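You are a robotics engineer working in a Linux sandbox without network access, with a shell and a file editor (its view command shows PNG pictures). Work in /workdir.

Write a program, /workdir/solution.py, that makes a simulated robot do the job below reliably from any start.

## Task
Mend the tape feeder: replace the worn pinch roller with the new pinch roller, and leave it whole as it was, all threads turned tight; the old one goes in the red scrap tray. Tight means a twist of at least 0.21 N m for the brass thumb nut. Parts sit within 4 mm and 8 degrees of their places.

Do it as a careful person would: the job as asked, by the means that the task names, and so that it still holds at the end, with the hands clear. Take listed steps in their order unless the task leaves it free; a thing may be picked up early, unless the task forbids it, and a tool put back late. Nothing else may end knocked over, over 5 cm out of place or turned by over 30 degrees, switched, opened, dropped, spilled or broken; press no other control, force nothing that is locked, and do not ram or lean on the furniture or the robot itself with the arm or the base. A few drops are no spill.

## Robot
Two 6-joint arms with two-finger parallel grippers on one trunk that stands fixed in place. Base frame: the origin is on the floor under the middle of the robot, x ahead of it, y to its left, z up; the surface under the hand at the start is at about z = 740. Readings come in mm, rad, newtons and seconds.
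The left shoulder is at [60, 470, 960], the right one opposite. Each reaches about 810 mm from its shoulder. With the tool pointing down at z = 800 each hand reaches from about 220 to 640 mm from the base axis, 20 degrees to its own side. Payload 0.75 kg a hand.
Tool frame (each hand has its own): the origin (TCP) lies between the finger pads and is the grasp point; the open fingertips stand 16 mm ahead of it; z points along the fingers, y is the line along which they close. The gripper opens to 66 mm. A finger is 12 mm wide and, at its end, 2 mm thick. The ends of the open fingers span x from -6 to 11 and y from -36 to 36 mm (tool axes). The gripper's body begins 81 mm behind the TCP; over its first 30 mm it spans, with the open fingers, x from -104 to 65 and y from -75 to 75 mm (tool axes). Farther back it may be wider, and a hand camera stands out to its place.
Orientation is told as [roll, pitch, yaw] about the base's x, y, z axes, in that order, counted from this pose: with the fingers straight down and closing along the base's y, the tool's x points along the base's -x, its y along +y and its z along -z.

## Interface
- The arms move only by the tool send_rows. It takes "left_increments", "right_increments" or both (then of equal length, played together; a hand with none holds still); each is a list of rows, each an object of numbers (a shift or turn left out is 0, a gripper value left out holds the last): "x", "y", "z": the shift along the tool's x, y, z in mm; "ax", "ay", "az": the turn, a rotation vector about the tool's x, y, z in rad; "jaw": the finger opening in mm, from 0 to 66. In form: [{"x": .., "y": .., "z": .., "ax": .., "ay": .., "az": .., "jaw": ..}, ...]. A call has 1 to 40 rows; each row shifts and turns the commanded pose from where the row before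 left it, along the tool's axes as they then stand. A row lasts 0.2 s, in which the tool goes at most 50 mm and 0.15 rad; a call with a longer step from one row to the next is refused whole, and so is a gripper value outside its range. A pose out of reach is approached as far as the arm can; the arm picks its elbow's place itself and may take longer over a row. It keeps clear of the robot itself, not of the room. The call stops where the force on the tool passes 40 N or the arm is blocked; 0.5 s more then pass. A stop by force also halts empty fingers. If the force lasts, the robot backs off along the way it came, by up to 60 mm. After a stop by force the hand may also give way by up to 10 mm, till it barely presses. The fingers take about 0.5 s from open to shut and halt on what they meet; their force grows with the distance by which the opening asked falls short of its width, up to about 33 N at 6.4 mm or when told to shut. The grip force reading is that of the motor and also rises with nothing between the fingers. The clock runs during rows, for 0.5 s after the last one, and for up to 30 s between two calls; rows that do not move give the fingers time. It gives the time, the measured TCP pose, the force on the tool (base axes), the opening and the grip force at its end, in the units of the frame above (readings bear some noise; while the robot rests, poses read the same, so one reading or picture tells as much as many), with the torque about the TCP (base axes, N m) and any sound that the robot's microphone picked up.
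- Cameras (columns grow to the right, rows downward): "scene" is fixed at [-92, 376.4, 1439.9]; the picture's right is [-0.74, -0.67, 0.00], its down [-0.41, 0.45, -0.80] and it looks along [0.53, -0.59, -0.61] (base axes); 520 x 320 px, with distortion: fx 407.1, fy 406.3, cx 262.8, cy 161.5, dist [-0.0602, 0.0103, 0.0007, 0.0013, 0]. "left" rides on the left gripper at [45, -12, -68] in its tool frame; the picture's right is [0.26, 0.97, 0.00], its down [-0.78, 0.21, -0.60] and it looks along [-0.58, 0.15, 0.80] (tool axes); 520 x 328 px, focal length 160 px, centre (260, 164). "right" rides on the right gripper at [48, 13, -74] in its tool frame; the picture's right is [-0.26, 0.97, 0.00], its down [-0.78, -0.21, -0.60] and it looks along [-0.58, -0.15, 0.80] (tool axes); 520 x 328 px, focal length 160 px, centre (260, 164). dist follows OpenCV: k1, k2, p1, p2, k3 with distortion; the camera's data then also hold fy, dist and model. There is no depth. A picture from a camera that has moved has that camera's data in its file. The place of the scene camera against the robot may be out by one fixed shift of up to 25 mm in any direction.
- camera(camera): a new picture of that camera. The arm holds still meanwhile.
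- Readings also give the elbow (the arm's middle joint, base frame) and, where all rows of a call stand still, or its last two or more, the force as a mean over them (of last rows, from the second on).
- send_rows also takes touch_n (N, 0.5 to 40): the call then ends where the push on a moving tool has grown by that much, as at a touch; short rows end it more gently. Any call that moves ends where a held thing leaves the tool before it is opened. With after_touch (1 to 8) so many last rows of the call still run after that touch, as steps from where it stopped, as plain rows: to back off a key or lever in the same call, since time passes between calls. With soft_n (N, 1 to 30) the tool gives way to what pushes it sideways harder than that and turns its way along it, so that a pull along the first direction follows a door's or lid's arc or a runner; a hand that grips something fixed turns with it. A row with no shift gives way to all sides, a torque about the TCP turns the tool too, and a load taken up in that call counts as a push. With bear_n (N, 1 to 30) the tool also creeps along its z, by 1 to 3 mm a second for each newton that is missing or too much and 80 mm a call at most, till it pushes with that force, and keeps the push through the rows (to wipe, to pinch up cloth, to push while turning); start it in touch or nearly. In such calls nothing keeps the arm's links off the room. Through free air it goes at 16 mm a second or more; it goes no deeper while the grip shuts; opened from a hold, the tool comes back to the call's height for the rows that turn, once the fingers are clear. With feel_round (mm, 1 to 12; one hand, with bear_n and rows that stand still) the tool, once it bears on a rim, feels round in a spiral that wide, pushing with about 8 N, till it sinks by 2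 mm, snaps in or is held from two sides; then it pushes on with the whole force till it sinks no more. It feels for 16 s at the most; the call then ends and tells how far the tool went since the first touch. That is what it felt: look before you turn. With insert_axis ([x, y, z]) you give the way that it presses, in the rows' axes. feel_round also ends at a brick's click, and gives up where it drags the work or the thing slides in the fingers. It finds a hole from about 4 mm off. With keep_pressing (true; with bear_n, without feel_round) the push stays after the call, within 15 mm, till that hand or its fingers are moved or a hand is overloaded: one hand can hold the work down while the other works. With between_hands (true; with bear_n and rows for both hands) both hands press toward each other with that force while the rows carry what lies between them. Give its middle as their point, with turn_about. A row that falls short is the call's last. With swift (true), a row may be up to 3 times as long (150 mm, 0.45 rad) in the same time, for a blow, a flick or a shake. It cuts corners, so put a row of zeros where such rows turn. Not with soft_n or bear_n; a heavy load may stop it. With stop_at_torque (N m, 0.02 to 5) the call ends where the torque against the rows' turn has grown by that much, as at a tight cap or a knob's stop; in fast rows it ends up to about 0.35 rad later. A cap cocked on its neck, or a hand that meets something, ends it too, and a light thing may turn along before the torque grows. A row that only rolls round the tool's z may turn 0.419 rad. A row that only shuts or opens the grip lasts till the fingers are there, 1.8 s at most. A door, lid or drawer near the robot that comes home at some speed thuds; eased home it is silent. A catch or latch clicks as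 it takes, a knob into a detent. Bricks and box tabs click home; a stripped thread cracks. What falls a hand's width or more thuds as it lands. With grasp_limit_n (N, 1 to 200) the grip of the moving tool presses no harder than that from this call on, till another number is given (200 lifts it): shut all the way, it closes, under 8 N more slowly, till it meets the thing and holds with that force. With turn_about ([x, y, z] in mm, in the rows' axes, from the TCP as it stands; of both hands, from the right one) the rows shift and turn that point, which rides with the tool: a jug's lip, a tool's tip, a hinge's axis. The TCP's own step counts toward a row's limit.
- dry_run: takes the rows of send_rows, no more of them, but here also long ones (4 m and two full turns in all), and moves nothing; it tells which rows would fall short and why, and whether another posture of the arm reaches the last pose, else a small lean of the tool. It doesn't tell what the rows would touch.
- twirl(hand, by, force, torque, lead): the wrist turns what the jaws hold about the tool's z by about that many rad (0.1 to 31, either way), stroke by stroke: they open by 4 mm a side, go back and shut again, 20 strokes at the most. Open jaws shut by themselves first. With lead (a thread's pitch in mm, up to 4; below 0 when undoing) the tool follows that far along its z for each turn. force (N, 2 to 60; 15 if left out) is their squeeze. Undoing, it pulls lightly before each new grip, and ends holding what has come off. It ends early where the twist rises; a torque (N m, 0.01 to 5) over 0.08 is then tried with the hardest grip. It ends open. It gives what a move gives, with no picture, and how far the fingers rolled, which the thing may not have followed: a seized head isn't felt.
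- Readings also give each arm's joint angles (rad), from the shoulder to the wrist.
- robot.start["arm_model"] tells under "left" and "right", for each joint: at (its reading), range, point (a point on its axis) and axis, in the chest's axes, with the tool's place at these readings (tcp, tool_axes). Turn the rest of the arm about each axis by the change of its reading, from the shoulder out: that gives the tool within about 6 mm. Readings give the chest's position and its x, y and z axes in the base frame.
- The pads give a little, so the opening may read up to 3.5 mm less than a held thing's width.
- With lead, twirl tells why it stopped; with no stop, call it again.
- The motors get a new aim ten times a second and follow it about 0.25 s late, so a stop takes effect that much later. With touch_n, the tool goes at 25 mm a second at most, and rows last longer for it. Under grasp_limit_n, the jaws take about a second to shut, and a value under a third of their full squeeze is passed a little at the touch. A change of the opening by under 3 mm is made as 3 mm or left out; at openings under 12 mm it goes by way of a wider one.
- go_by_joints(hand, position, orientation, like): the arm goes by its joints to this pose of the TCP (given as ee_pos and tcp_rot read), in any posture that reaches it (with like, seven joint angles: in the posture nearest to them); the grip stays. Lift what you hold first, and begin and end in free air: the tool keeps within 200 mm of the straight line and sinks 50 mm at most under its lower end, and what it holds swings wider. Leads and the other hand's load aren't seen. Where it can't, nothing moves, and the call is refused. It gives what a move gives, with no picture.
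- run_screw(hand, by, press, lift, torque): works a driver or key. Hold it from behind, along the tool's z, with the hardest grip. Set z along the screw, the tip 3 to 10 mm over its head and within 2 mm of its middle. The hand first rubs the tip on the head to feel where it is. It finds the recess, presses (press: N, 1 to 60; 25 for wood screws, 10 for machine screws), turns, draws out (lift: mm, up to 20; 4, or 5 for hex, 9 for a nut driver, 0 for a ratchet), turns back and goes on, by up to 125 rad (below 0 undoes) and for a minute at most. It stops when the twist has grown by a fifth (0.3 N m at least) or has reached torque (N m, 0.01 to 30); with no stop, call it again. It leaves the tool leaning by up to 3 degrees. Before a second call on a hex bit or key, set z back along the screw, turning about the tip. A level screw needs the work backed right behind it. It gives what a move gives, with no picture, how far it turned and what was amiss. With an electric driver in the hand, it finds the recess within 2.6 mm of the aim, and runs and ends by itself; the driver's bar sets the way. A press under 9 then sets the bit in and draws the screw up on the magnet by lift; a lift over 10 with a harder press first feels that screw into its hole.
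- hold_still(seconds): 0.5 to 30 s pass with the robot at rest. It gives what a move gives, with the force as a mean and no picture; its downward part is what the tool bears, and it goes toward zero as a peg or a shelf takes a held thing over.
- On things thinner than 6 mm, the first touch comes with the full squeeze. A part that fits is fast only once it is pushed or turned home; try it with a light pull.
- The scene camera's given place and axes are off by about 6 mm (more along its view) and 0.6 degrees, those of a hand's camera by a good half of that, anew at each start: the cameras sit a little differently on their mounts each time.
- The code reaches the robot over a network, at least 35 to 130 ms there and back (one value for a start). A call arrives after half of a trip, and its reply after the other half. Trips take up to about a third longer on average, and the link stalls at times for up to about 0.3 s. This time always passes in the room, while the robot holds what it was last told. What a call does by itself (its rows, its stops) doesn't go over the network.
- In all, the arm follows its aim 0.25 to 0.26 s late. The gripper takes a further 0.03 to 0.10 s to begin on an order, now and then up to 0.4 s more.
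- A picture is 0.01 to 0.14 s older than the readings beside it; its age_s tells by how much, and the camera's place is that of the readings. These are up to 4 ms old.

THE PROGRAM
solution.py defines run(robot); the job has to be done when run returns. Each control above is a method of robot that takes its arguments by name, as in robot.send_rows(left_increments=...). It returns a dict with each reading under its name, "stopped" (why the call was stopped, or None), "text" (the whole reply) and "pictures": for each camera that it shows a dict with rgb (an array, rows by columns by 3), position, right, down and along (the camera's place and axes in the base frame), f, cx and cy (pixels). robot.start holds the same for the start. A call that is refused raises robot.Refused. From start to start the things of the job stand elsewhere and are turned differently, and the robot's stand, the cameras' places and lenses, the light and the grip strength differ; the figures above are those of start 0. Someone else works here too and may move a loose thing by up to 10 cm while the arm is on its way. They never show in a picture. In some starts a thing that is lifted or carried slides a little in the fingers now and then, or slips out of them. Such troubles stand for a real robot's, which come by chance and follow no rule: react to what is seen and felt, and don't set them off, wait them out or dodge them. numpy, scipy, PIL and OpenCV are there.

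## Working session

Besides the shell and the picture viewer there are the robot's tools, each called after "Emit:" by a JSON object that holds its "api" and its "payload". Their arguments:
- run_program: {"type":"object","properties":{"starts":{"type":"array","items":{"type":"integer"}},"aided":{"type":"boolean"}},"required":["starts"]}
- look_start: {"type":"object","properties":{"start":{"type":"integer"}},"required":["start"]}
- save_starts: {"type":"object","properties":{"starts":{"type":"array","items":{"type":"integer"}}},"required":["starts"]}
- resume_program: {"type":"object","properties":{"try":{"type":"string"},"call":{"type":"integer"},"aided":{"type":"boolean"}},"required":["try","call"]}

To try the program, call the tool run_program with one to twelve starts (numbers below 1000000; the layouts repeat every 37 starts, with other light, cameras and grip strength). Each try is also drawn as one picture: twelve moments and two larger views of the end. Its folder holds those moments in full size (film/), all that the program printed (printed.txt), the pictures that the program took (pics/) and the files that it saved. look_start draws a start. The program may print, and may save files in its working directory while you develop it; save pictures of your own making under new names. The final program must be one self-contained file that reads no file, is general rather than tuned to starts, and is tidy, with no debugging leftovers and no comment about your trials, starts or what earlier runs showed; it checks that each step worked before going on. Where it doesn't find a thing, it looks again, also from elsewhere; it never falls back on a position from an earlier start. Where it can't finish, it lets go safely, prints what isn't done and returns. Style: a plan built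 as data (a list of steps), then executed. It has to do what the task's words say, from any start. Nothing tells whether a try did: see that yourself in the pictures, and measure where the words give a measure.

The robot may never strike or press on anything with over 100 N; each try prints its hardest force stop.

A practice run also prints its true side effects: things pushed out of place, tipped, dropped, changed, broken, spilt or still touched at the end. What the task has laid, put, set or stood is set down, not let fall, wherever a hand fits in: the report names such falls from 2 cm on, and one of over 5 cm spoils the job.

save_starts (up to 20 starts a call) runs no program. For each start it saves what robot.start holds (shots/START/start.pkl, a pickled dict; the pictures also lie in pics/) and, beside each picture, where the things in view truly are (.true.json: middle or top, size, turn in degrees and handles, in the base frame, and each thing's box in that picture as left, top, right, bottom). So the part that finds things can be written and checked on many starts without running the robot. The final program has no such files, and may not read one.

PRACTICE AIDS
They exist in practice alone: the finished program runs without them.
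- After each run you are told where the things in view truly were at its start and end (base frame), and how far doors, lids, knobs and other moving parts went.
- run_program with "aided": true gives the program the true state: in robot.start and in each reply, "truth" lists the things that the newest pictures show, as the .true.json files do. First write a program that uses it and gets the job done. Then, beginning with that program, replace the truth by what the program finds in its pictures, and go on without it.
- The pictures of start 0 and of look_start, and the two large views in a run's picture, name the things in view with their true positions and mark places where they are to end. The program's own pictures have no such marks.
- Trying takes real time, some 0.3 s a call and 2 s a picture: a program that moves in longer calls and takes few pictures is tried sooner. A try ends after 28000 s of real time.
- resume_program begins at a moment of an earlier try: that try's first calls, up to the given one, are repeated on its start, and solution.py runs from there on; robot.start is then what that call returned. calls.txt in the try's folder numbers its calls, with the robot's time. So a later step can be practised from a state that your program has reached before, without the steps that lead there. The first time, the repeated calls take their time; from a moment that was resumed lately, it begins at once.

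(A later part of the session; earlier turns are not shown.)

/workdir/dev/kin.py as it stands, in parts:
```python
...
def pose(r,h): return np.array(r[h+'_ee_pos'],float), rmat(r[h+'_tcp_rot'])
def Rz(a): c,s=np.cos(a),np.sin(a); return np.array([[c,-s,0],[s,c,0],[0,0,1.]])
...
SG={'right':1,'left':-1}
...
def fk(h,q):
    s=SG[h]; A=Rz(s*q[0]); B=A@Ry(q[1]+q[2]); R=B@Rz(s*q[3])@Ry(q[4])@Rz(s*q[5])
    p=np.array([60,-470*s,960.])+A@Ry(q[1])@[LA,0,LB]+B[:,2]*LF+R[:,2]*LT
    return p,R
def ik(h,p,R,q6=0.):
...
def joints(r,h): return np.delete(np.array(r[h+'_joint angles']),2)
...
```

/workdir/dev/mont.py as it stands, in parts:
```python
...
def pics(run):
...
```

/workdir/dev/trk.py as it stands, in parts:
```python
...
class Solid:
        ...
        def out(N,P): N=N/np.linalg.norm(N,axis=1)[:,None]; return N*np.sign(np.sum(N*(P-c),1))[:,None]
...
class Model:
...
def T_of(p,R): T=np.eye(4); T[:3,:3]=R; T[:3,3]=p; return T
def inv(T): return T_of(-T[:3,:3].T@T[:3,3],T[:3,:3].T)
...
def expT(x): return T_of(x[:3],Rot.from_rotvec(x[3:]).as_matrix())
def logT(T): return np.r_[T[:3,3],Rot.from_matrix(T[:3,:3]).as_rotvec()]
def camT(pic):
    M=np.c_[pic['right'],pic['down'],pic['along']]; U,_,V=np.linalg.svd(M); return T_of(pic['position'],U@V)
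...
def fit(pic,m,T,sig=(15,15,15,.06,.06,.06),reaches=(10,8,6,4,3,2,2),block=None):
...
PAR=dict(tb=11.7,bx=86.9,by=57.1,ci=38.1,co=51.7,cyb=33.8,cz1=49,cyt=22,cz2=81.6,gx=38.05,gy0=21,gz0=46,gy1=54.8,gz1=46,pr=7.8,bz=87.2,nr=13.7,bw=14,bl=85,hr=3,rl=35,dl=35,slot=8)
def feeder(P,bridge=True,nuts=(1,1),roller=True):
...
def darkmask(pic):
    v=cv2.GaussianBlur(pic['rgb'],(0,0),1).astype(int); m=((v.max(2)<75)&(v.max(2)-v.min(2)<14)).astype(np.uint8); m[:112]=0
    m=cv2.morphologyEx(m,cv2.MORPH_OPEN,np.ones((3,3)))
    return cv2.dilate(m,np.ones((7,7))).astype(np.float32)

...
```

View /workdir/v/a.png

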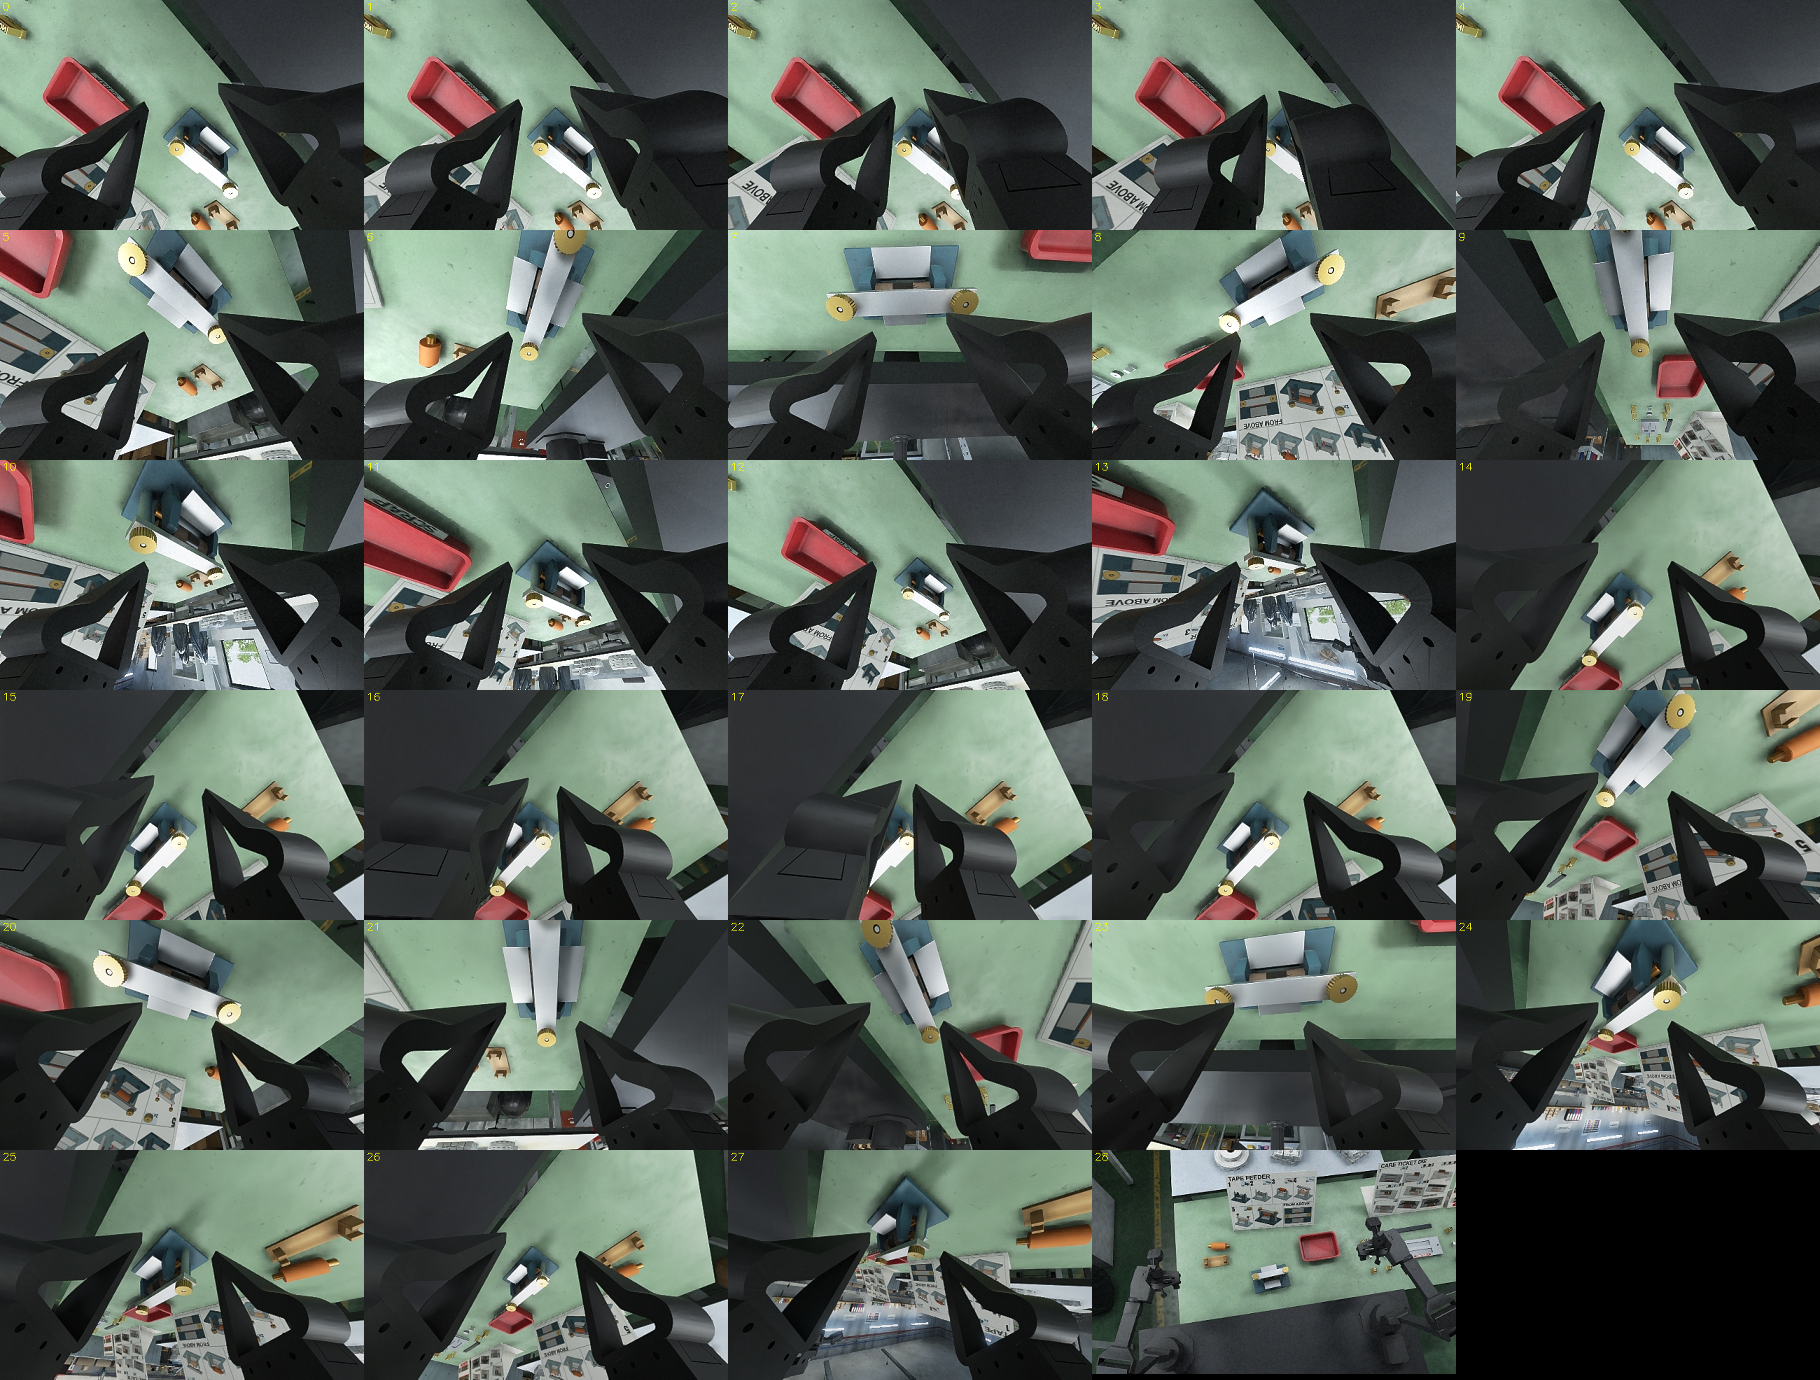

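```bash
cd /workdir/dev; cat > t3.py <<'E'
from trk import *; from mont import *
import sys
m=Model(feeder(PAR))
rng=np.random.default_rng(0); out={}
for s in eval(sys.argv[1]):
  P=pics(f'005_start{s}'); L=pickle.load(open(f'/workdir/runs/005_start{s}/log.pkl','rb'))
  f=[t for t in L[0][2]['truth'] if t['name']=='tape feeder frame'][0]; print(f)
  F=T_of([*f['centre'][:2],740],Rz(np.radians(f['yaw'])))
  for h in SG:
    E=np.eye(4); V=[p for p in P if p[0]==h]; res=[]
    for k in list(range(5,len(V)))+[0]:
      if k>=len(V) or len(V)<6: continue
      _,pic,r,_=V[k]
      T0=inv(E@camT(pic))@F; blk=darkmask(pic); best=None
      for j in range(30):
        d=rng.normal(size=6)*[6,6,6,.04,.04,.03]*(j>0)
        T,q,sd=fit(pic,m,expT(d)@T0,block=blk)
        if best is None or q>best[1]: best=(T,q,sd)
        if best[1]>.65 and j>1: break
      T,q,sd=best; C=F@inv(T); C0=camT(pic); tool=T_of(*pose(r,h)); tt=C@inv(C0)@tool
      if q>.55: E=C@inv(C0)
      print(s,h,k,j,round(q,2),'tcp',np.round(tt[:3,3]-tool[:3,3],1),np.round(np.degrees(logT(C@inv(C0))[3:]),2),joints(r,h),flush=True)
      res.append((k,T,q,sd,tool,joints(r,h),C0))
    out[s,h]=(F,res)
pickle.dump(out,open(sys.argv[2],'wb'))
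E
export OMP_NUM_THREADS=1; (python3 t3.py "(0,3,15)" ../v/he1.pkl > ../v/he1.txt &  python3 t3.py "(16,18,22)" ../v/he2.pkl > ../v/he2.txt; wait); cat ../v/he1.txt ../v/he2.txt
```

```text
{'name': 'tape feeder frame', 'centre': [369.0, -23.0, 794.0], 'size': [175.0, 115.0, 108.0], 'yaw': -175.0, 'tilt': 0, 'foot_top_z': [740.0, 848.0]}
0 right 5 4 0.75 tcp [ 2.3 -4.4 -6.2] [-2.81 -0.03 -2.19] [ 0.963  0.778  0.846 -0.002  1.527  0.   ]
0 right 6 2 0.74 tcp [ 1.3 -5.5 -6. ] [-2.92 -0.12 -2.08] [ 0.981  0.782  0.887 -0.003  1.496 -1.175]
0 right 7 2 0.8 tcp [ 1.9 -7.1 -6. ] [-3.02 -0.22 -1.98] [ 0.981  0.742  0.976 -0.005  1.457 -2.377]
0 right 8 2 0.76 tcp [ 4.  -5.  -6.1] [-2.83 -0.1  -2.11] [ 0.949  0.756  0.887 -0.002  1.501  1.176]
0 right 9 2 0.79 tcp [ 4.1 -7.3 -5.9] [-2.84 -0.13 -1.98] [ 9.510e-01  7.400e-01  9.770e-01 -2.000e-03  1.457e+00  2.381e+00]
0 right 10 2 0.74 tcp [ 3.2 -0.1 -7.9] [-2.73  1.29 -1.14] [ 0.967  0.29   1.859  0.002  0.527 -0.003]
0 right 11 29 0.65 tcp [ 2.7 -2.4 -3.4] [-3.81  0.65 -1.27] [ 0.967  0.185  2.004 -0.003  0.764 -0.005]
0 right 12 29 0.54 tcp [ 3.  -0.  -1.8] [-4.09  0.17 -1.9 ] [ 0.965  0.009  1.868 -0.003  1.29   0.002]
0 right 13 29 0.56 tcp [ 1.5  3.3 -7.3] [-2.34  1.96 -0.7 ] [ 0.965  0.012  2.382 -0.058  0.042  0.054]
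0 right 0 8 0.67 tcp [ 2.2 -2.6 -3.1] [-3.95 -0.77 -1.99] [0.963 0.436 1.431 0.    1.62  0.003]
0 left 5 2 0.67 tcp [-8.8 -0.1 12.2] [-1.12 -2.02  0.55] [1.012 0.876 0.653 0.003 1.607 0.005]
0 left 6 2 0.68 tcp [-10.9  -9.2  12.1] [-1.53 -2.1   0.35] [0.997 0.878 0.71  0.    1.578 1.178]
0 left 7 2 0.73 tcp [ -2.7 -15.7  12.6] [-1.28 -2.08  0.35] [0.997 0.817 0.836 0.    1.518 2.382]
0 left 8 7 0.68 tcp [ 1.5  0.7 11.9] [-1.35 -1.87  0.57] [ 1.026  0.846  0.71  -0.002  1.583 -1.182]
0 left 9 2 0.77 tcp [ 6.2 -8.3 12.5] [-1.3  -2.03  0.39] [ 1.026  0.824  0.822  0.     1.531 -2.384]
0 left 10 29 0.4 tcp [-3.3  3.7  9.8] [-1.24 -1.28 -0.28] [ 1.011  0.4    1.686 -0.002  0.588 -0.002]
0 left 11 29 0.62 tcp [-9.5 -2.8 13.2] [-0.09 -1.87  0.78] [ 1.009  0.291  1.85  -0.003  0.808  0.002]
0 left 12 29 0.48 tcp [-6.1 -5.9 15.1] [ 0.31 -2.04  0.21] [ 1.009  0.129  1.719 -0.002  1.312  0.   ]
0 left 13 29 0.58 tcp [-13.7   4.6  12. ] [-0.93  0.04 -0.91] [ 1.016  0.112  2.246 -0.061  0.068  0.065]
0 left 0 29 0.6 tcp [-4.6 -5.2 13.1] [-0.32 -2.35  0.26] [1.007 0.429 1.433 0.002 1.62  0.003]
{'name': 'tape feeder frame', 'centre': [402.0, -46.0, 794.0], 'size': [175.0, 115.0, 108.0], 'yaw': -93.0, 'tilt': 0, 'foot_top_z': [740.0, 848.0]}
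3 right 5 29 0.62 tcp [-1.3  3.6 -0.9] [-2.18 -3.1   5.69] [0.892 0.78  0.84  0.002 1.529 0.   ]
3 right 6 2 0.76 tcp [-0.7  2.7 -0.4] [-2.12 -3.15  5.9 ] [ 0.906  0.785  0.878 -0.002  1.501 -1.176]
3 right 7 2 0.68 tcp [ 0.5  2.6 -0.1] [-1.92 -3.09  6.1 ] [ 0.906  0.74   0.974  0.     1.456 -2.382]
3 right 8 2 0.7 tcp [-0.3  4.1 -0.8] [-2.03 -3.08  5.88] [0.876 0.756 0.887 0.003 1.497 1.173]
3 right 9 2 0.72 tcp [ 0.8  4.  -0.5] [-2.02 -2.84  6.13] [0.876 0.742 0.97  0.    1.464 2.377]
3 right 10 9 0.72 tcp [-5.   6.3  0.2] [-3.05 -3.94  7.25] [ 0.89   0.288  1.857  0.009  0.525 -0.009]
3 right 11 29 0.59 tcp [-0.3  4.7  1.7] [-2.13 -1.94  7.83] [ 8.880e-01  1.870e-01  2.002e+00  0.000e+00  7.630e-01 -2.000e-03]
3 right 12 29 0.47 tcp [1.9 3.2 2.9] [-2.26 -2.36  6.5 ] [ 0.888  0.003  1.869  0.002  1.286 -0.003]
3 right 13 29 0.47 tcp [-7.   7.2  1.6] [-2.95 -4.05  7.23] [ 8.970e-01  1.400e-02  2.382e+00 -2.000e-03  3.500e-02  5.000e-03]
3 right 0 29 0.59 tcp [ 2.3  2.8 -0.6] [-1.13 -1.46  6.53] [0.89  0.429 1.438 0.002 1.614 0.002]
3 left 5 2 0.66 tcp [ 0.1 -2.9 -3.1] [ 0.72 -1.86  0.08] [0.986 0.874 0.656 0.    1.606 0.002]
3 left 6 2 0.74 tcp [ 0.8 -3.2 -1.9] [ 1.24 -2.12 -0.06] [0.972 0.876 0.724 0.002 1.571 1.176]
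3 left 7 2 0.72 tcp [ 1.4 -2.7 -1.3] [ 1.57 -1.73 -0.19] [9.720e-01 8.150e-01 8.330e-01 2.000e-03 1.527e+00 2.381e+00]
3 left 8 2 0.66 tcp [-0.7 -1.6 -2.4] [ 0.37 -1.69  0.06] [ 1.002  0.843  0.717  0.002  1.576 -1.18 ]
3 left 9 2 0.79 tcp [ 0.8 -1.1 -1.7] [ 0.92 -1.22 -0.06] [ 1.002e+00  8.100e-01  8.430e-01 -2.000e-03  1.517e+00 -2.382e+00]
3 left 10 2 0.67 tcp [-1.9 -3.2 -1.5] [ 0.41 -1.15 -0.92] [ 0.986  0.503  1.511  0.     0.66  -0.003]
3 left 11 29 0.57 tcp [ 0.6 -1.9  0.4] [ 0.86 -0.78 -0.99] [ 0.986  0.398  1.681  0.     0.874 -0.002]
3 left 12 29 0.42 tcp [ 3.9 -2.5  0.9] [ 1.07 -0.93 -0.44] [ 0.984  0.243  1.555  0.     1.365 -0.003]
3 left 13 29 0.49 tcp [-3.9 -2.4  1.4] [ 0.45 -0.11 -1.18] [ 0.988  0.199  2.105 -0.005  0.127  0.005]
3 left 0 29 0.55 tcp [ 3.7 -1.2  0.7] [ 1.16 -1.23 -0.62] [0.984 0.422 1.438 0.002 1.616 0.   ]
{'name': 'tape feeder frame', 'centre': [362.0, -9.0, 794.0], 'size': [175.0, 115.0, 108.0], 'yaw': -96.0, 'tilt': 0, 'foot_top_z': [740.0, 848.0]}
15 right 5 2 0.71 tcp [-0.6 -2.5  1.4] [ 3.18  2.66 -1.87] [ 0.991  0.82   0.763 -0.003  1.564  0.003]
15 right 6 2 0.79 tcp [0.5 1.3 1.6] [ 3.22  2.6  -2.12] [ 1.007  0.822  0.815 -0.009  1.529 -1.173]
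15 right 7 2 0.7 tcp [-2.6  3.7  1.9] [ 3.42  2.8  -2.33] [ 1.005  0.77   0.92  -0.005  1.485 -2.382]
15 right 8 19 0.65 tcp [-4.2 -3.1  1.6] [ 3.41  2.84 -1.95] [ 0.976  0.785  0.827 -0.003  1.525  1.176]
15 right 9 2 0.72 tcp [-5.8  1.1  2.2] [ 3.39  2.9  -2.21] [ 9.760e-01  7.750e-01  9.160e-01 -2.000e-03  1.482e+00  2.379e+00]
15 right 10 12 0.73 tcp [ 4.1 -6.2  2.8] [ 2.59  2.22 -4.14] [ 0.99   0.305  1.833 -0.005  0.531  0.   ]
15 right 11 29 0.57 tcp [ 1.3 -3.1  2.7] [ 2.69  2.93 -4.14] [ 0.993  0.211  1.969 -0.009  0.773  0.009]
15 right 12 29 0.46 tcp [-4.   1.4  3. ] [ 2.44  2.77 -3.15] [ 0.993  0.03   1.848 -0.009  1.285  0.01 ]
15 right 13 29 0.46 tcp [  7.5 -11.    5. ] [ 2.01  2.79 -5.1 ] [ 0.993  0.026  2.361 -0.028  0.047  0.024]
15 right 0 29 0.59 tcp [-3.6  0.8  0.4] [ 2.74  2.53 -2.99] [ 0.99   0.429  1.436 -0.003  1.623  0.005]
15 left 5 2 0.69 tcp [-2.7  2.   2.3] [-0.91  0.27  2.57] [ 1.009  0.86   0.689 -0.003  1.595 -0.002]
15 left 6 2 0.72 tcp [-3.6 -0.8  2.3] [-0.78  0.17  2.52] [0.993 0.871 0.707 0.    1.58  1.173]
15 left 7 2 0.77 tcp [-1.3 -2.8  1.9] [-0.82  0.45  2.65] [0.993 0.815 0.833 0.    1.522 2.382]
15 left 8 2 0.7 tcp [0.7 1.8 2. ] [-1.22  0.61  2.59] [ 1.025  0.845  0.728 -0.005  1.569 -1.183]
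15 left 9 2 0.75 tcp [ 1.6 -0.9  2. ] [-0.93  0.77  2.65] [ 1.025  0.812  0.836 -0.007  1.518 -2.381]
15 left 10 2 0.74 tcp [-1.   2.9  1.8] [-1.4   1.4   2.76] [ 1.011  0.347  1.763  0.002  0.559 -0.003]
15 left 11 2 0.65 tcp [-1.3  2.5  2.6] [-1.07  0.75  2.88] [ 1.011  0.244  1.913 -0.007  0.791  0.003]
15 left 12 29 0.47 tcp [1.  1.  4.4] [-0.69  1.27  2.73] [ 1.011  0.075  1.785 -0.005  1.299  0.003]
15 left 13 29 0.55 tcp [0.8 4.  1. ] [-1.77  1.48  2.41] [ 1.011  0.07   2.302 -0.019  0.059  0.017]
15 left 0 2 0.66 tcp [-1.5  1.4  2.7] [-0.58 -0.    2.64] [ 1.009  0.431  1.433 -0.005  1.62   0.005]
{'name': 'tape feeder frame', 'centre': [344.0, -7.0, 794.0], 'size': [175.0, 115.0, 108.0], 'yaw': -86.0, 'tilt': 0, 'foot_top_z': [740.0, 848.0]}
16 right 5 2 0.7 tcp [ 0.1 -2.5  0.5] [-0.22  0.34  1.57] [ 1.019  0.768  0.857 -0.002  1.52   0.002]
16 right 6 2 0.82 tcp [ 1.2 -2.7  0.8] [-0.57  0.42  1.6 ] [ 1.033  0.771  0.897 -0.003  1.492 -1.178]
16 right 7 2 0.77 tcp [ 2.  -2.3  0.5] [-0.61  0.22  1.55] [ 1.035  0.73   0.993 -0.005  1.449 -2.381]
16 right 8 2 0.7 tcp [ 0.1 -1.6  0.4] [-0.04  0.04  1.64] [1.004 0.738 0.911 0.002 1.487 1.175]
16 right 9 2 0.78 tcp [ 1.4 -1.1  0.7] [-0.27 -0.04  1.69] [ 1.005e+00  7.310e-01  9.860e-01 -2.000e-03  1.454e+00  2.384e+00]
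16 right 10 2 0.81 tcp [ 0.9 -1.6 -0.6] [-0.68  0.54  1.67] [ 1.021  0.281  1.866 -0.01   0.524  0.01 ]
16 right 11 2 0.66 tcp [ 1.6 -2.2  0.9] [-0.5   1.2   1.95] [ 1.021e+00  1.830e-01  2.005e+00 -2.000e-03  7.640e-01  0.000e+00]
16 right 12 29 0.51 tcp [ 1.2 -2.7  1.9] [-0.44  0.91  1.58] [ 1.023 -0.002  1.88  -0.002  1.285  0.   ]
16 right 13 29 0.52 tcp [ 0.2  0.8 -0.3] [-1.1   0.51  2.32] [ 1.014e+00  5.000e-03  2.391e+00  2.000e-03  3.300e-02 -9.000e-03]
16 right 0 29 0.61 tcp [ 1.3 -2.6  1.1] [-0.03  0.98  1.61] [1.016 0.428 1.44  0.002 1.616 0.002]
16 left 5 2 0.71 tcp [2.5 7.6 1. ] [ 0.02  1.35 -0.09] [ 1.033  0.838  0.728 -0.005  1.574  0.   ]
16 left 6 2 0.75 tcp [-1.2  6.9  1.6] [ 0.1   1.09 -0.08] [ 1.018  0.843  0.778 -0.003  1.545  1.173]
16 left 7 2 0.77 tcp [-2.1  3.6  1.9] [ 0.22  1.31 -0.01] [ 1.019  0.785  0.887 -0.003  1.494  2.386]
16 left 8 2 0.76 tcp [4.4 4.  1.2] [ 0.27  1.62 -0.03] [ 1.049  0.815  0.784 -0.005  1.543 -1.175]
16 left 9 2 0.76 tcp [2.  1.3 1.4] [0.43 1.53 0.05] [ 1.049  0.792  0.876 -0.005  1.497 -2.381]
16 left 10 11 0.78 tcp [ 3.4  7.9 -0.8] [0.44 0.94 0.55] [ 1.035  0.316  1.81  -0.002  0.541 -0.002]
16 left 11 29 0.61 tcp [1.7 8.3 1.7] [0.62 1.2  0.7 ] [ 1.035  0.213  1.96  -0.005  0.771  0.005]
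16 left 12 29 0.43 tcp [1.4 5.8 2.9] [0.55 1.46 0.28] [ 1.035  0.035  1.833 -0.003  1.288  0.002]
16 left 13 29 0.52 tcp [ 3.9  8.2 -2.5] [0.72 0.64 0.15] [ 1.031  0.04   2.344 -0.077  0.049  0.075]
16 left 0 29 0.6 tcp [2.4 6.  2.7] [0.17 1.52 0.23] [ 1.035  0.429  1.442 -0.005  1.613  0.007]
{'name': 'tape feeder frame', 'centre': [358.0, -7.0, 794.0], 'size': [175.0, 115.0, 108.0], 'yaw': -99.0, 'tilt': 0, 'foot_top_z': [740.0, 848.0]}
18 right 5 2 0.72 tcp [-2.  -5.2  8.2] [0.29 1.27 2.35] [ 1.     0.819  0.771 -0.005  1.56   0.003]
18 right 6 2 0.77 tcp [ 1.1 -5.7  8.2] [0.53 1.56 2.24] [ 1.012  0.824  0.812 -0.003  1.532 -1.176]
18 right 7 2 0.79 tcp [ 3.3 -3.3  8.5] [0.47 2.03 2.17] [ 1.012  0.775  0.916 -0.005  1.485 -2.384]
18 right 8 2 0.73 tcp [-2.2 -1.8  8.3] [0.05 1.35 2.34] [ 0.984  0.792  0.826 -0.005  1.524  1.178]
18 right 9 2 0.7 tcp [ 0.9 -0.3  8.5] [0.2  1.86 2.25] [ 0.988  0.771  0.92  -0.007  1.484  2.386]
18 right 10 16 0.79 tcp [-1.6 -8.   5.6] [-0.76  0.06  1.09] [ 0.998  0.302  1.838 -0.014  0.532  0.009]
18 right 11 29 0.62 tcp [-0.9 -5.5  7.7] [-0.16  1.02  1.45] [ 1.002  0.206  1.977 -0.009  0.771  0.012]
18 right 12 29 0.46 tcp [-1.8 -3.3 10.4] [-0.1   1.53  1.89] [ 1.012  0.035  1.836 -0.007  1.295  0.017]
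18 right 13 29 0.57 tcp [-0.2 -9.4  3.8] [-0.96  0.11  0.75] [ 0.995  0.028  2.363 -0.052  0.038  0.044]
18 right 0 7 0.67 tcp [-0.4 -1.  10. ] [0.45 1.86 1.83] [ 0.997  0.424  1.443 -0.002  1.614  0.005]
18 left 5 2 0.66 tcp [ 0.9 -6.8 -7.9] [ 0.59 -1.92  1.11] [ 1.011  0.866  0.67  -0.002  1.602  0.   ]
18 left 6 2 0.67 tcp [ 4.  -3.5 -8.2] [ 0.62 -2.06  0.97] [ 1.     0.873  0.719 -0.002  1.576  1.175]
18 left 7 2 0.78 tcp [ 2.5  0.6 -7.7] [ 0.77 -2.08  0.83] [ 1.000e+00  8.150e-01  8.400e-01 -2.000e-03  1.522e+00  2.384e+00]
18 left 8 29 0.62 tcp [-3.1 -5.  -8. ] [ 0.52 -1.7   1.05] [ 1.028  0.841  0.719 -0.002  1.576 -1.183]
18 left 9 2 0.67 tcp [-3.1 -0.3 -7.7] [ 0.57 -1.8   0.82] [ 1.026  0.815  0.836  0.     1.522 -2.382]
18 left 10 29 0.64 tcp [  0.6 -11.4  -5. ] [-0.21 -0.75 -0.62] [ 1.012  0.337  1.778 -0.002  0.557  0.002]
18 left 11 29 0.55 tcp [ 1.9 -9.1 -5.7] [ 0.56 -0.85 -0.65] [ 1.012  0.241  1.918 -0.003  0.794  0.002]
18 left 12 29 0.41 tcp [ 5.6 -6.8 -6.5] [ 0.85 -1.07  0.12] [ 1.012  0.054  1.805  0.     1.3   -0.002]
18 left 13 29 0.48 tcp [ -1.4 -13.7  -2.8] [-0.41 -0.57 -1.56] [ 1.012  0.052  2.323 -0.054  0.051  0.052]
18 left 0 29 0.56 tcp [ 3.8 -3.8 -9.8] [ 0.62 -1.33 -0.09] [ 1.007  0.435  1.426 -0.003  1.62   0.002]
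{'name': 'tape feeder frame', 'centre': [327.0, 61.0, 794.0], 'size': [175.0, 115.0, 108.0], 'yaw': -99.0, 'tilt': 0, 'foot_top_z': [740.0, 848.0]}
22 right 5 2 0.7 tcp [-2.9  3.   0.6] [2.76 0.54 0.73] [ 1.107  0.873  0.656 -0.002  1.609  0.002]
22 right 6 2 0.78 tcp [-1.7  5.1  0.9] [2.85 0.66 0.59] [ 1.117  0.874  0.721 -0.005  1.573 -1.178]
22 right 7 2 0.74 tcp [-3.1  7.4  0.8] [2.78 0.96 0.42] [ 1.117  0.813  0.84  -0.007  1.517 -2.384]
22 right 8 2 0.72 tcp [-4.7  3.6  0.8] [2.53 0.59 0.55] [ 1.091  0.843  0.714 -0.007  1.58   1.18 ]
22 right 9 2 0.81 tcp [-5.5  6.3  1. ] [2.59 0.95 0.49] [ 1.091  0.82   0.822 -0.005  1.531  2.386]
22 right 10 16 0.71 tcp [-0.3  4.2  3.6] [ 1.77 -0.13 -0.43] [ 1.103  0.431  1.628 -0.007  0.613  0.005]
22 right 11 29 0.6 tcp [-2.1  6.3  1.8] [ 2.13  0.33 -0.38] [ 1.108  0.333  1.787 -0.007  0.833  0.005]
22 right 12 29 0.51 tcp [-4.4  5.6  1.4] [2.3  0.67 0.21] [ 1.105  0.152  1.684 -0.005  1.325  0.   ]
22 right 13 29 0.56 tcp [0.7 3.9 5. ] [ 1.6  -0.16 -1.14] [ 1.105  0.138  2.196 -0.042  0.096  0.04 ]
22 right 0 2 0.67 tcp [-5.2  6.  -0.2] [2.48 1.06 0.05] [ 1.101  0.424  1.44  -0.003  1.616  0.   ]
22 left 5 29 0.63 tcp [-0.9 -0.2  5.7] [-0.87  0.06 -2.18] [ 0.991  0.545  1.255 -0.003  1.354  0.002]
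22 left 6 29 0.62 tcp [-2.7 -0.2  5.7] [-0.85  0.22 -2.18] [ 0.977  0.546  1.293 -0.002  1.321  1.175]
22 left 7 2 0.78 tcp [-3.5 -2.2  5.6] [-1.12  0.39 -2.14] [ 9.770e-01  5.180e-01  1.354e+00 -2.000e-03  1.299e+00  2.384e+00]
22 left 8 2 0.72 tcp [-0.5 -1.4  6. ] [-1.33 -0.01 -2.11] [ 1.011  0.52   1.3   -0.007  1.319 -1.171]
22 left 9 2 0.68 tcp [-1.9 -3.4  5.8] [-1.35  0.35 -2.16] [ 1.011  0.518  1.356 -0.007  1.293 -2.375]
22 left 10 2 0.69 tcp [-0.6  1.9  5.5] [-0.49 -0.62 -1.94] [ 0.995  0.131  2.079 -0.009  0.461  0.005]
22 left 11 29 0.56 tcp [0.7 0.9 6.3] [-0.5   0.16 -2.17] [ 9.930e-01  2.300e-02  2.211e+00 -3.000e-03  7.070e-01  2.000e-03]
22 left 12 29 0.41 tcp [1.8 0.5 6.9] [-0.68  0.57 -2.41] [ 0.991 -0.178  2.065 -0.003  1.267 -0.003]
22 left 13 29 0.49 tcp [-1.5  2.8  4.4] [-0.21 -1.48 -1.61] [ 0.99  -0.154  2.576  0.038  0.01  -0.042]
22 left 0 29 0.61 tcp [ 1.5 -0.7  3.5] [-1.52  0.88 -2.31] [ 0.986  0.36   1.553 -0.003  1.574 -0.003]
```

```bash
cd /workdir/dev; cat > t4.py <<'E'
from trk import *
from scipy.optimize import least_squares
np.set_printoptions(suppress=True,linewidth=200,precision=2)
D={**pickle.load(open('../v/he1.pkl','rb')),**pickle.load(open('../v/he2.pkl','rb'))}
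M=pickle.load(open('../v/mounts.pkl','rb'))
def sag(h,q):
    s=SG[h]; a=q[1]; b=q[1]+q[2]
    e=60*np.cos(a)+300*np.sin(a); w=300*np.sin(b); p,R=fk(h,q); u=np.array([np.cos(s*q[0]),np.sin(s*q[0]),0]); t=R[:,2]@u*100
    return np.array([e*1.6+w*1.2+t*.8,w*1.2+t*.8,t*.8])/600
for s in (0,3,15,16,18,22):
    def res(x,full=False):
        out=[]; F=D[s,'left'][0]@expT(np.r_[x[0],x[1],0,0,0,x[2]]); out+=[x[0]/.3,x[1]/.3,x[2]/.005]; info=[]
        for j,h in enumerate(SG):
            y=x[3+15*j:18+15*j]; out+=list(y[:6]/.03)+list(y[6:9]/6)+list(y[9:12]/.007)+list(y[12:15]/.01)
            for k,T,q,sd,tool,jq,C0 in D[s,h][1]:
                if q<.4: continue
                jq=ik(h,tool[:3,3],tool[:3,:3],jq[5]) if abs(jq[4])>.2 else jq
                d=y[:6].copy(); d[[1,2,4]]+=y[12:15]*sag(h,jq)
                mount=inv(tool)@C0; mount=T_of(mount[:3,3]+y[6:9],Rot.from_rotvec(y[9:12]).as_matrix()@mount[:3,:3])
                C=T_of(*fk(h,jq+d))@mount
                e=logT(inv(T)@inv(C)@F); w=1 if 5<=k<=10 else .3
                out+=list(w*e/[.3,.3,.4,.003,.003,.002]); info.append((h,k,np.r_[e[:3],np.degrees(e[3:])]))
            if full: print(s,h,'dq',np.degrees(y[:6]),'sag',np.degrees(y[12:15]),'mount',mount[:3,3],'fing',M[s,h][:3,3],'diff',mount[:3,3]-M[s,h][:3,3],np.degrees(y[9:12]))
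        if full:
            E=np.array([i[2] for i in info if 5<=i[1]<=10]); print('  rms near',np.sqrt((E**2).mean(0)),x[:3]); E=np.array([i[2] for i in info if not 5<=i[1]<=10]); print('  far mean',E.mean(0),E.std(0))
        return np.array(out)
    r=least_squares(res,np.zeros(33),x_scale=np.r_[1,1,.01,[.01]*6,1,1,1,[.01]*6,[.01]*6,1,1,1,[.01]*6]); res(r.x,True)
E
OMP_NUM_THREADS=1 python3 t4.py
```

```text
0 right dq [-0.07  2.19 -1.06 -1.6   2.3   2.13] sag [-0.66 -0.5  -0.21] mount [ 47.19  13.95 -74.23] fing [ 42.59  13.98 -70.69] diff [ 4.59 -0.03 -3.54] [-0.05  0.12  0.13]
0 left dq [ 0.99 -0.55  0.6  -1.07 -2.29  1.32] sag [0.11 0.19 0.29] mount [ 53.37 -13.26 -80.48] fing [ 48.58 -12.79 -80.45] diff [ 4.79 -0.48 -0.04] [ 0.02  0.09 -0.08]
  rms near [0.23 0.29 0.25 0.2  0.11 0.05] [ 0.06  0.48 -0.  ]
  far mean [ 0.    0.87  0.27 -0.2   0.04  0.07] [1.2  1.4  0.75 0.91 0.34 0.35]
3 right dq [ 1.57  0.56 -0.15 -3.7  -0.58 -4.06] sag [-0.11 -0.15 -0.  ] mount [ 48.96  13.44 -76.62] fing [ 44.15  13.57 -75.16] diff [ 4.81 -0.13 -1.45] [-0.03  0.11 -0.24]
3 left dq [ 0.72  0.78  0.35 -1.84 -0.58  0.95] sag [-0.26 -0.62 -0.24] mount [ 49.34 -13.39 -75.65] fing [ 43.99 -14.01 -73.71] diff [ 5.36  0.61 -1.93] [-0.08 -0.3  -0.05]
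  rms near [0.15 0.16 0.39 0.12 0.14 0.06] [-0.18 -0.03  0.  ]
  far mean [-0.58 -1.05  0.55 -0.65  0.12  0.01] [0.79 1.02 0.62 0.29 0.17 0.18]
15 right dq [-1.36 -2.01  1.63  4.25 -1.4   0.19] sag [ 0.61 -0.02  0.27] mount [ 49.32   9.74 -72.5 ] fing [ 44.71   9.68 -74.28] diff [4.61 0.06 1.78] [0.18 0.13 0.02]
15 left dq [-0.28 -0.81  0.43  0.94 -0.5   2.3 ] sag [0.24 0.22 0.19] mount [ 50.99 -13.61 -74.45] fing [ 46.85 -12.7  -75.76] diff [ 4.15 -0.91  1.31] [-0.06 -0.16 -0.12]
  rms near [0.24 0.26 0.15 0.16 0.16 0.04] [-0.23  0.35  0.  ]
  far mean [ 0.1   0.13  0.14 -0.41 -0.18 -0.1 ] [1.43 0.79 0.41 0.42 0.31 0.13]
16 right dq [-0.    0.41 -0.07 -0.27  0.49 -1.44] sag [-0.26 -0.12  0.12] mount [ 49.18  12.27 -75.48] fing [ 44.78  13.14 -74.09] diff [ 4.4  -0.87 -1.38] [-0.43  0.03 -0.09]
16 left dq [-0.67 -0.11  0.33  1.01  0.82 -0.73] sag [ 0.01 -0.24 -0.1 ] mount [ 49.73 -10.07 -75.63] fing [ 45.71  -9.98 -74.97] diff [ 4.02 -0.1  -0.66] [ 0.12 -0.12  0.02]
  rms near [0.15 0.23 0.19 0.25 0.13 0.05] [-0.  -0.2 -0. ]
  far mean [-0.55 -0.43  0.19 -0.31  0.15  0.06] [1.19 1.34 0.4  0.38 0.17 0.33]
18 right dq [-0.72 -0.12 -0.03  1.46  0.74 -2.6 ] sag [0.06 0.03 0.1 ] mount [ 51.27  13.98 -81.99] fing [ 46.72  13.92 -82.68] diff [4.55 0.06 0.69] [ 0.24 -0.15 -0.15]
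18 left dq [ 0.94  0.58 -0.32 -2.07 -0.31  1.51] sag [-0.24 -0.16 -0.25] mount [ 44.95 -14.69 -66.61] fing [ 40.38 -14.33 -65.11] diff [ 4.57 -0.36 -1.5 ] [ 0.18 -0.08 -0.05]
  rms near [0.25 0.21 0.18 0.12 0.15 0.09] [-0.09 -0.02 -0.01]
  far mean [ 0.05 -0.49 -0.07 -0.36 -0.1  -0.15] [0.57 0.89 0.47 0.37 0.21 0.23]
22 right dq [-0.12 -1.34  0.41  1.84 -1.64 -1.24] sag [0.4 0.4 0.4] mount [ 49.83  11.57 -70.59] fing [ 45.32  11.31 -73.02] diff [4.5  0.26 2.43] [ 0.18 -0.03 -0.06]
22 left dq [ 0.08 -0.75  0.4   0.61 -0.63 -1.66] sag [0.12 0.13 0.07] mount [ 48.85 -10.41 -77.11] fing [ 44.69 -11.19 -77.78] diff [4.16 0.78 0.66] [-0.14  0.03  0.11]
  rms near [0.28 0.23 0.15 0.1  0.23 0.08] [-0.32  0.32  0.01]
  far mean [-0.2  -0.98  0.03 -0.3  -0.15 -0.11] [1.17 0.54 0.59 0.28 0.18 0.1 ]
```

```bash
cd /workdir/dev; cat > t5.py <<'E'
from kin import *
np.set_printoptions(suppress=True,linewidth=200,precision=1)
for s in (0,3,15,16,18,22):
    L=pickle.load(open(f'/workdir/runs/005_start{s}/log.pkl','rb'))
    for h in SG:
        prev=None; A=[]
        for name,k,r,cmd in L:
            if name=='start' or (name=='send_rows' and h+'_increments' in k):
                q=joints(r,h); qq=ik(h,*pose(r,h),q[5]); qc=ik(h,*cmd[h],q[5])
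                if prev is not None and q[4]>.3:
                    rows=k[h+'_increments']; l=rows[-1]
                    if l:
                        Rp=cmd[h][1]@Rot.from_rotvec([l['ax'],l['ay'],l['az']]).as_matrix().T; pp=cmd[h][0]-Rp@[l['x'],l['y'],l['z']]
                        v=qc-ik(h,pp,Rp,q[5])
                        A.append((v*1000,(qq-prev)*1000,(qc-qq)*1000,q))
                prev=qq
        for j in range(6):
            print(s,h,j,'+',np.array([a[2][j] for a in A if a[0][j]>2 and a[1][j]>8]).round().astype(int),'-',np.array([a[2][j] for a in A if a[0][j]<-2 and a[1][j]<-8]).round().astype(int))
E
python3 t5.py
```

```text
0 right 0 + [4] - [-4  0]
0 right 1 + [ 8  6 -3] - [-16 -44 -42 -34 -24 -25]
0 right 2 + [ 7 13 21 18 17 10] - [ -7  -7  10   7  -6 -13]
0 right 3 + [] - []
0 right 4 + [ 5 -8  2  8  9] - [ -4  -8  -3 -11  -9 -15]
0 right 5 + [ 6  6  4 11] - [ -3  -4 -10 -13  -8]
0 left 0 + [4] - [-2  4]
0 left 1 + [15 12  0] - [-13 -39 -46 -34 -24 -23]
0 left 2 + [ 4 19 14 28 18  5] - [-10  -9  13   2 -11 -15]
0 left 3 + [] - []
0 left 4 + [  6 -10  10  17  12] - [ -2  -9  -6 -17 -14]
0 left 5 + [4 5 2] - [ 1 -5 -5 -2 -3]
3 right 0 + [3] - [1 6]
3 right 1 + [15  8  5] - [-10 -36 -39 -27 -21 -17]
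3 right 2 + [ 5 10 12 17 14  7] - [-13 -10  -3   3 -14 -16]
3 right 3 + [] - []
3 right 4 + [ 9  3  6 13  8] - [  0  -5  -5  -4 -14 -14]
3 right 5 + [ 2 10  8 15] - [ 5 -4 -6 -5 -6]
3 left 0 + [4] - [ 7 11]
3 left 1 + [22 12  7] - [-10 -38 -33 -27 -24 -16]
3 left 2 + [ 0  2 20 10 11  7] - [-15  -9   3  -5 -11 -16]
3 left 3 + [] - [-4]
3 left 4 + [10 -4  6  9 11] - [  1 -16  -6 -15]
3 left 5 + [5 6 2] - [10 -2 -6 -5 -6]
15 right 0 + [3] - [-4  1]
15 right 1 + [16  8  8] - [-19 -35 -43 -27 -28 -21]
15 right 2 + [10 10  8 17 10 14] - [-12  -7  -7   8 -18 -14]
15 right 3 + [] - []
15 right 4 + [ 6  1  2  4 18 11] - [-4 -6 -8 -9]
15 right 5 + [4 5 8 6] - [ -3  -7 -11  -5 -11]
15 left 0 + [2] - [6 8]
15 left 1 + [13 28  3 -1] - [-10 -35 -34 -25 -19 -19]
15 left 2 + [ 7 19 12 15 12  8] - [-10 -45   4  11 -12 -11]
15 left 3 + [] - [5]
15 left 4 + [ 5 -4  6 16  5] - [ -9  -5  -6 -12]
15 left 5 + [9 5 8] - [ 8 -6 -7 -2 -9]
16 right 0 + [5] - [0 9]
16 right 1 + [18 14 11] - [-11 -32 -34 -25 -22 -15]
16 right 2 + [ 2  7  5 13 10 11] - [-17 -17  -8  -4 -17 -17]
16 right 3 + [] - []
16 right 4 + [ 9  2  1 13  9] - [  0  -3  -3  -7 -12]
16 right 5 + [ 8  8  3 21] - [-1 -4 -6 -7 -7]
16 left 0 + [1] - [10  5]
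16 left 1 + [16 13  0] - [ -9 -33 -40 -26 -18 -15]
16 left 2 + [ 3  6 10 20 15  7] - [-19 -15   7 -15 -16 -22]
16 left 3 + [] - [3]
16 left 4 + [12 -8 10 17 14] - [  0  -4  -7 -13]
16 left 5 + [ 9  0  3 14] - [  9 -10  -8 -10  -8]
18 right 0 + [3] - [-5  5]
18 right 1 + [21  7] - [-15 -46 -41 -24 -24 -26]
18 right 2 + [ 6 22 24 16  6  8] - [-21  -9 -11  -2  -5 -14]
18 right 3 + [] - []
18 right 4 + [11  3  5  9  6] - [-13 -14  -9 -10]
18 right 5 + [ 6  3  1 13] - [-3 -7 -8 -4 -8]
18 left 0 + [7] - [1 4]
18 left 1 + [12 23  7] - [-13 -34 -35 -26 -26 -11]
18 left 2 + [12  9  5 10 13 18] - [ -4 -26   2  -8 -16 -29]
18 left 3 + [] - [3]
18 left 4 + [ 7 -4 -2 10 25] - [ -5  -5  -5 -18]
18 left 5 + [ 8  2  9 11] - [ 2 -5 -4 -1 -6]
22 right 0 + [5] - [-8  3]
22 right 1 + [21 17  8] - [-15 -33 -43 -30 -30  -6]
22 right 2 + [ 1  4  6 29 17 14] - [-20 -14  -1  17 -28 -17]
22 right 3 + [] - []
22 right 4 + [12  2  6 18 14] - [  0  -2 -18 -18]
22 right 5 + [3 4 1] - [-7 -3 -8 -4 -8]
22 left 0 + [9] - [  7 -11]
22 left 1 + [17  2] - [-13 -32 -26 -15 -14]
22 left 2 + [11  7 10 10 19 11] - [-20   6  -2  -3 -11 -17]
22 left 3 + [] - [-12]
22 left 4 + [11  5 13 14] - [ -9 -21  -6  -2 -20]
22 left 5 + [ 4 -1  1  1] - [  8   1 -13  -9 -12]
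```

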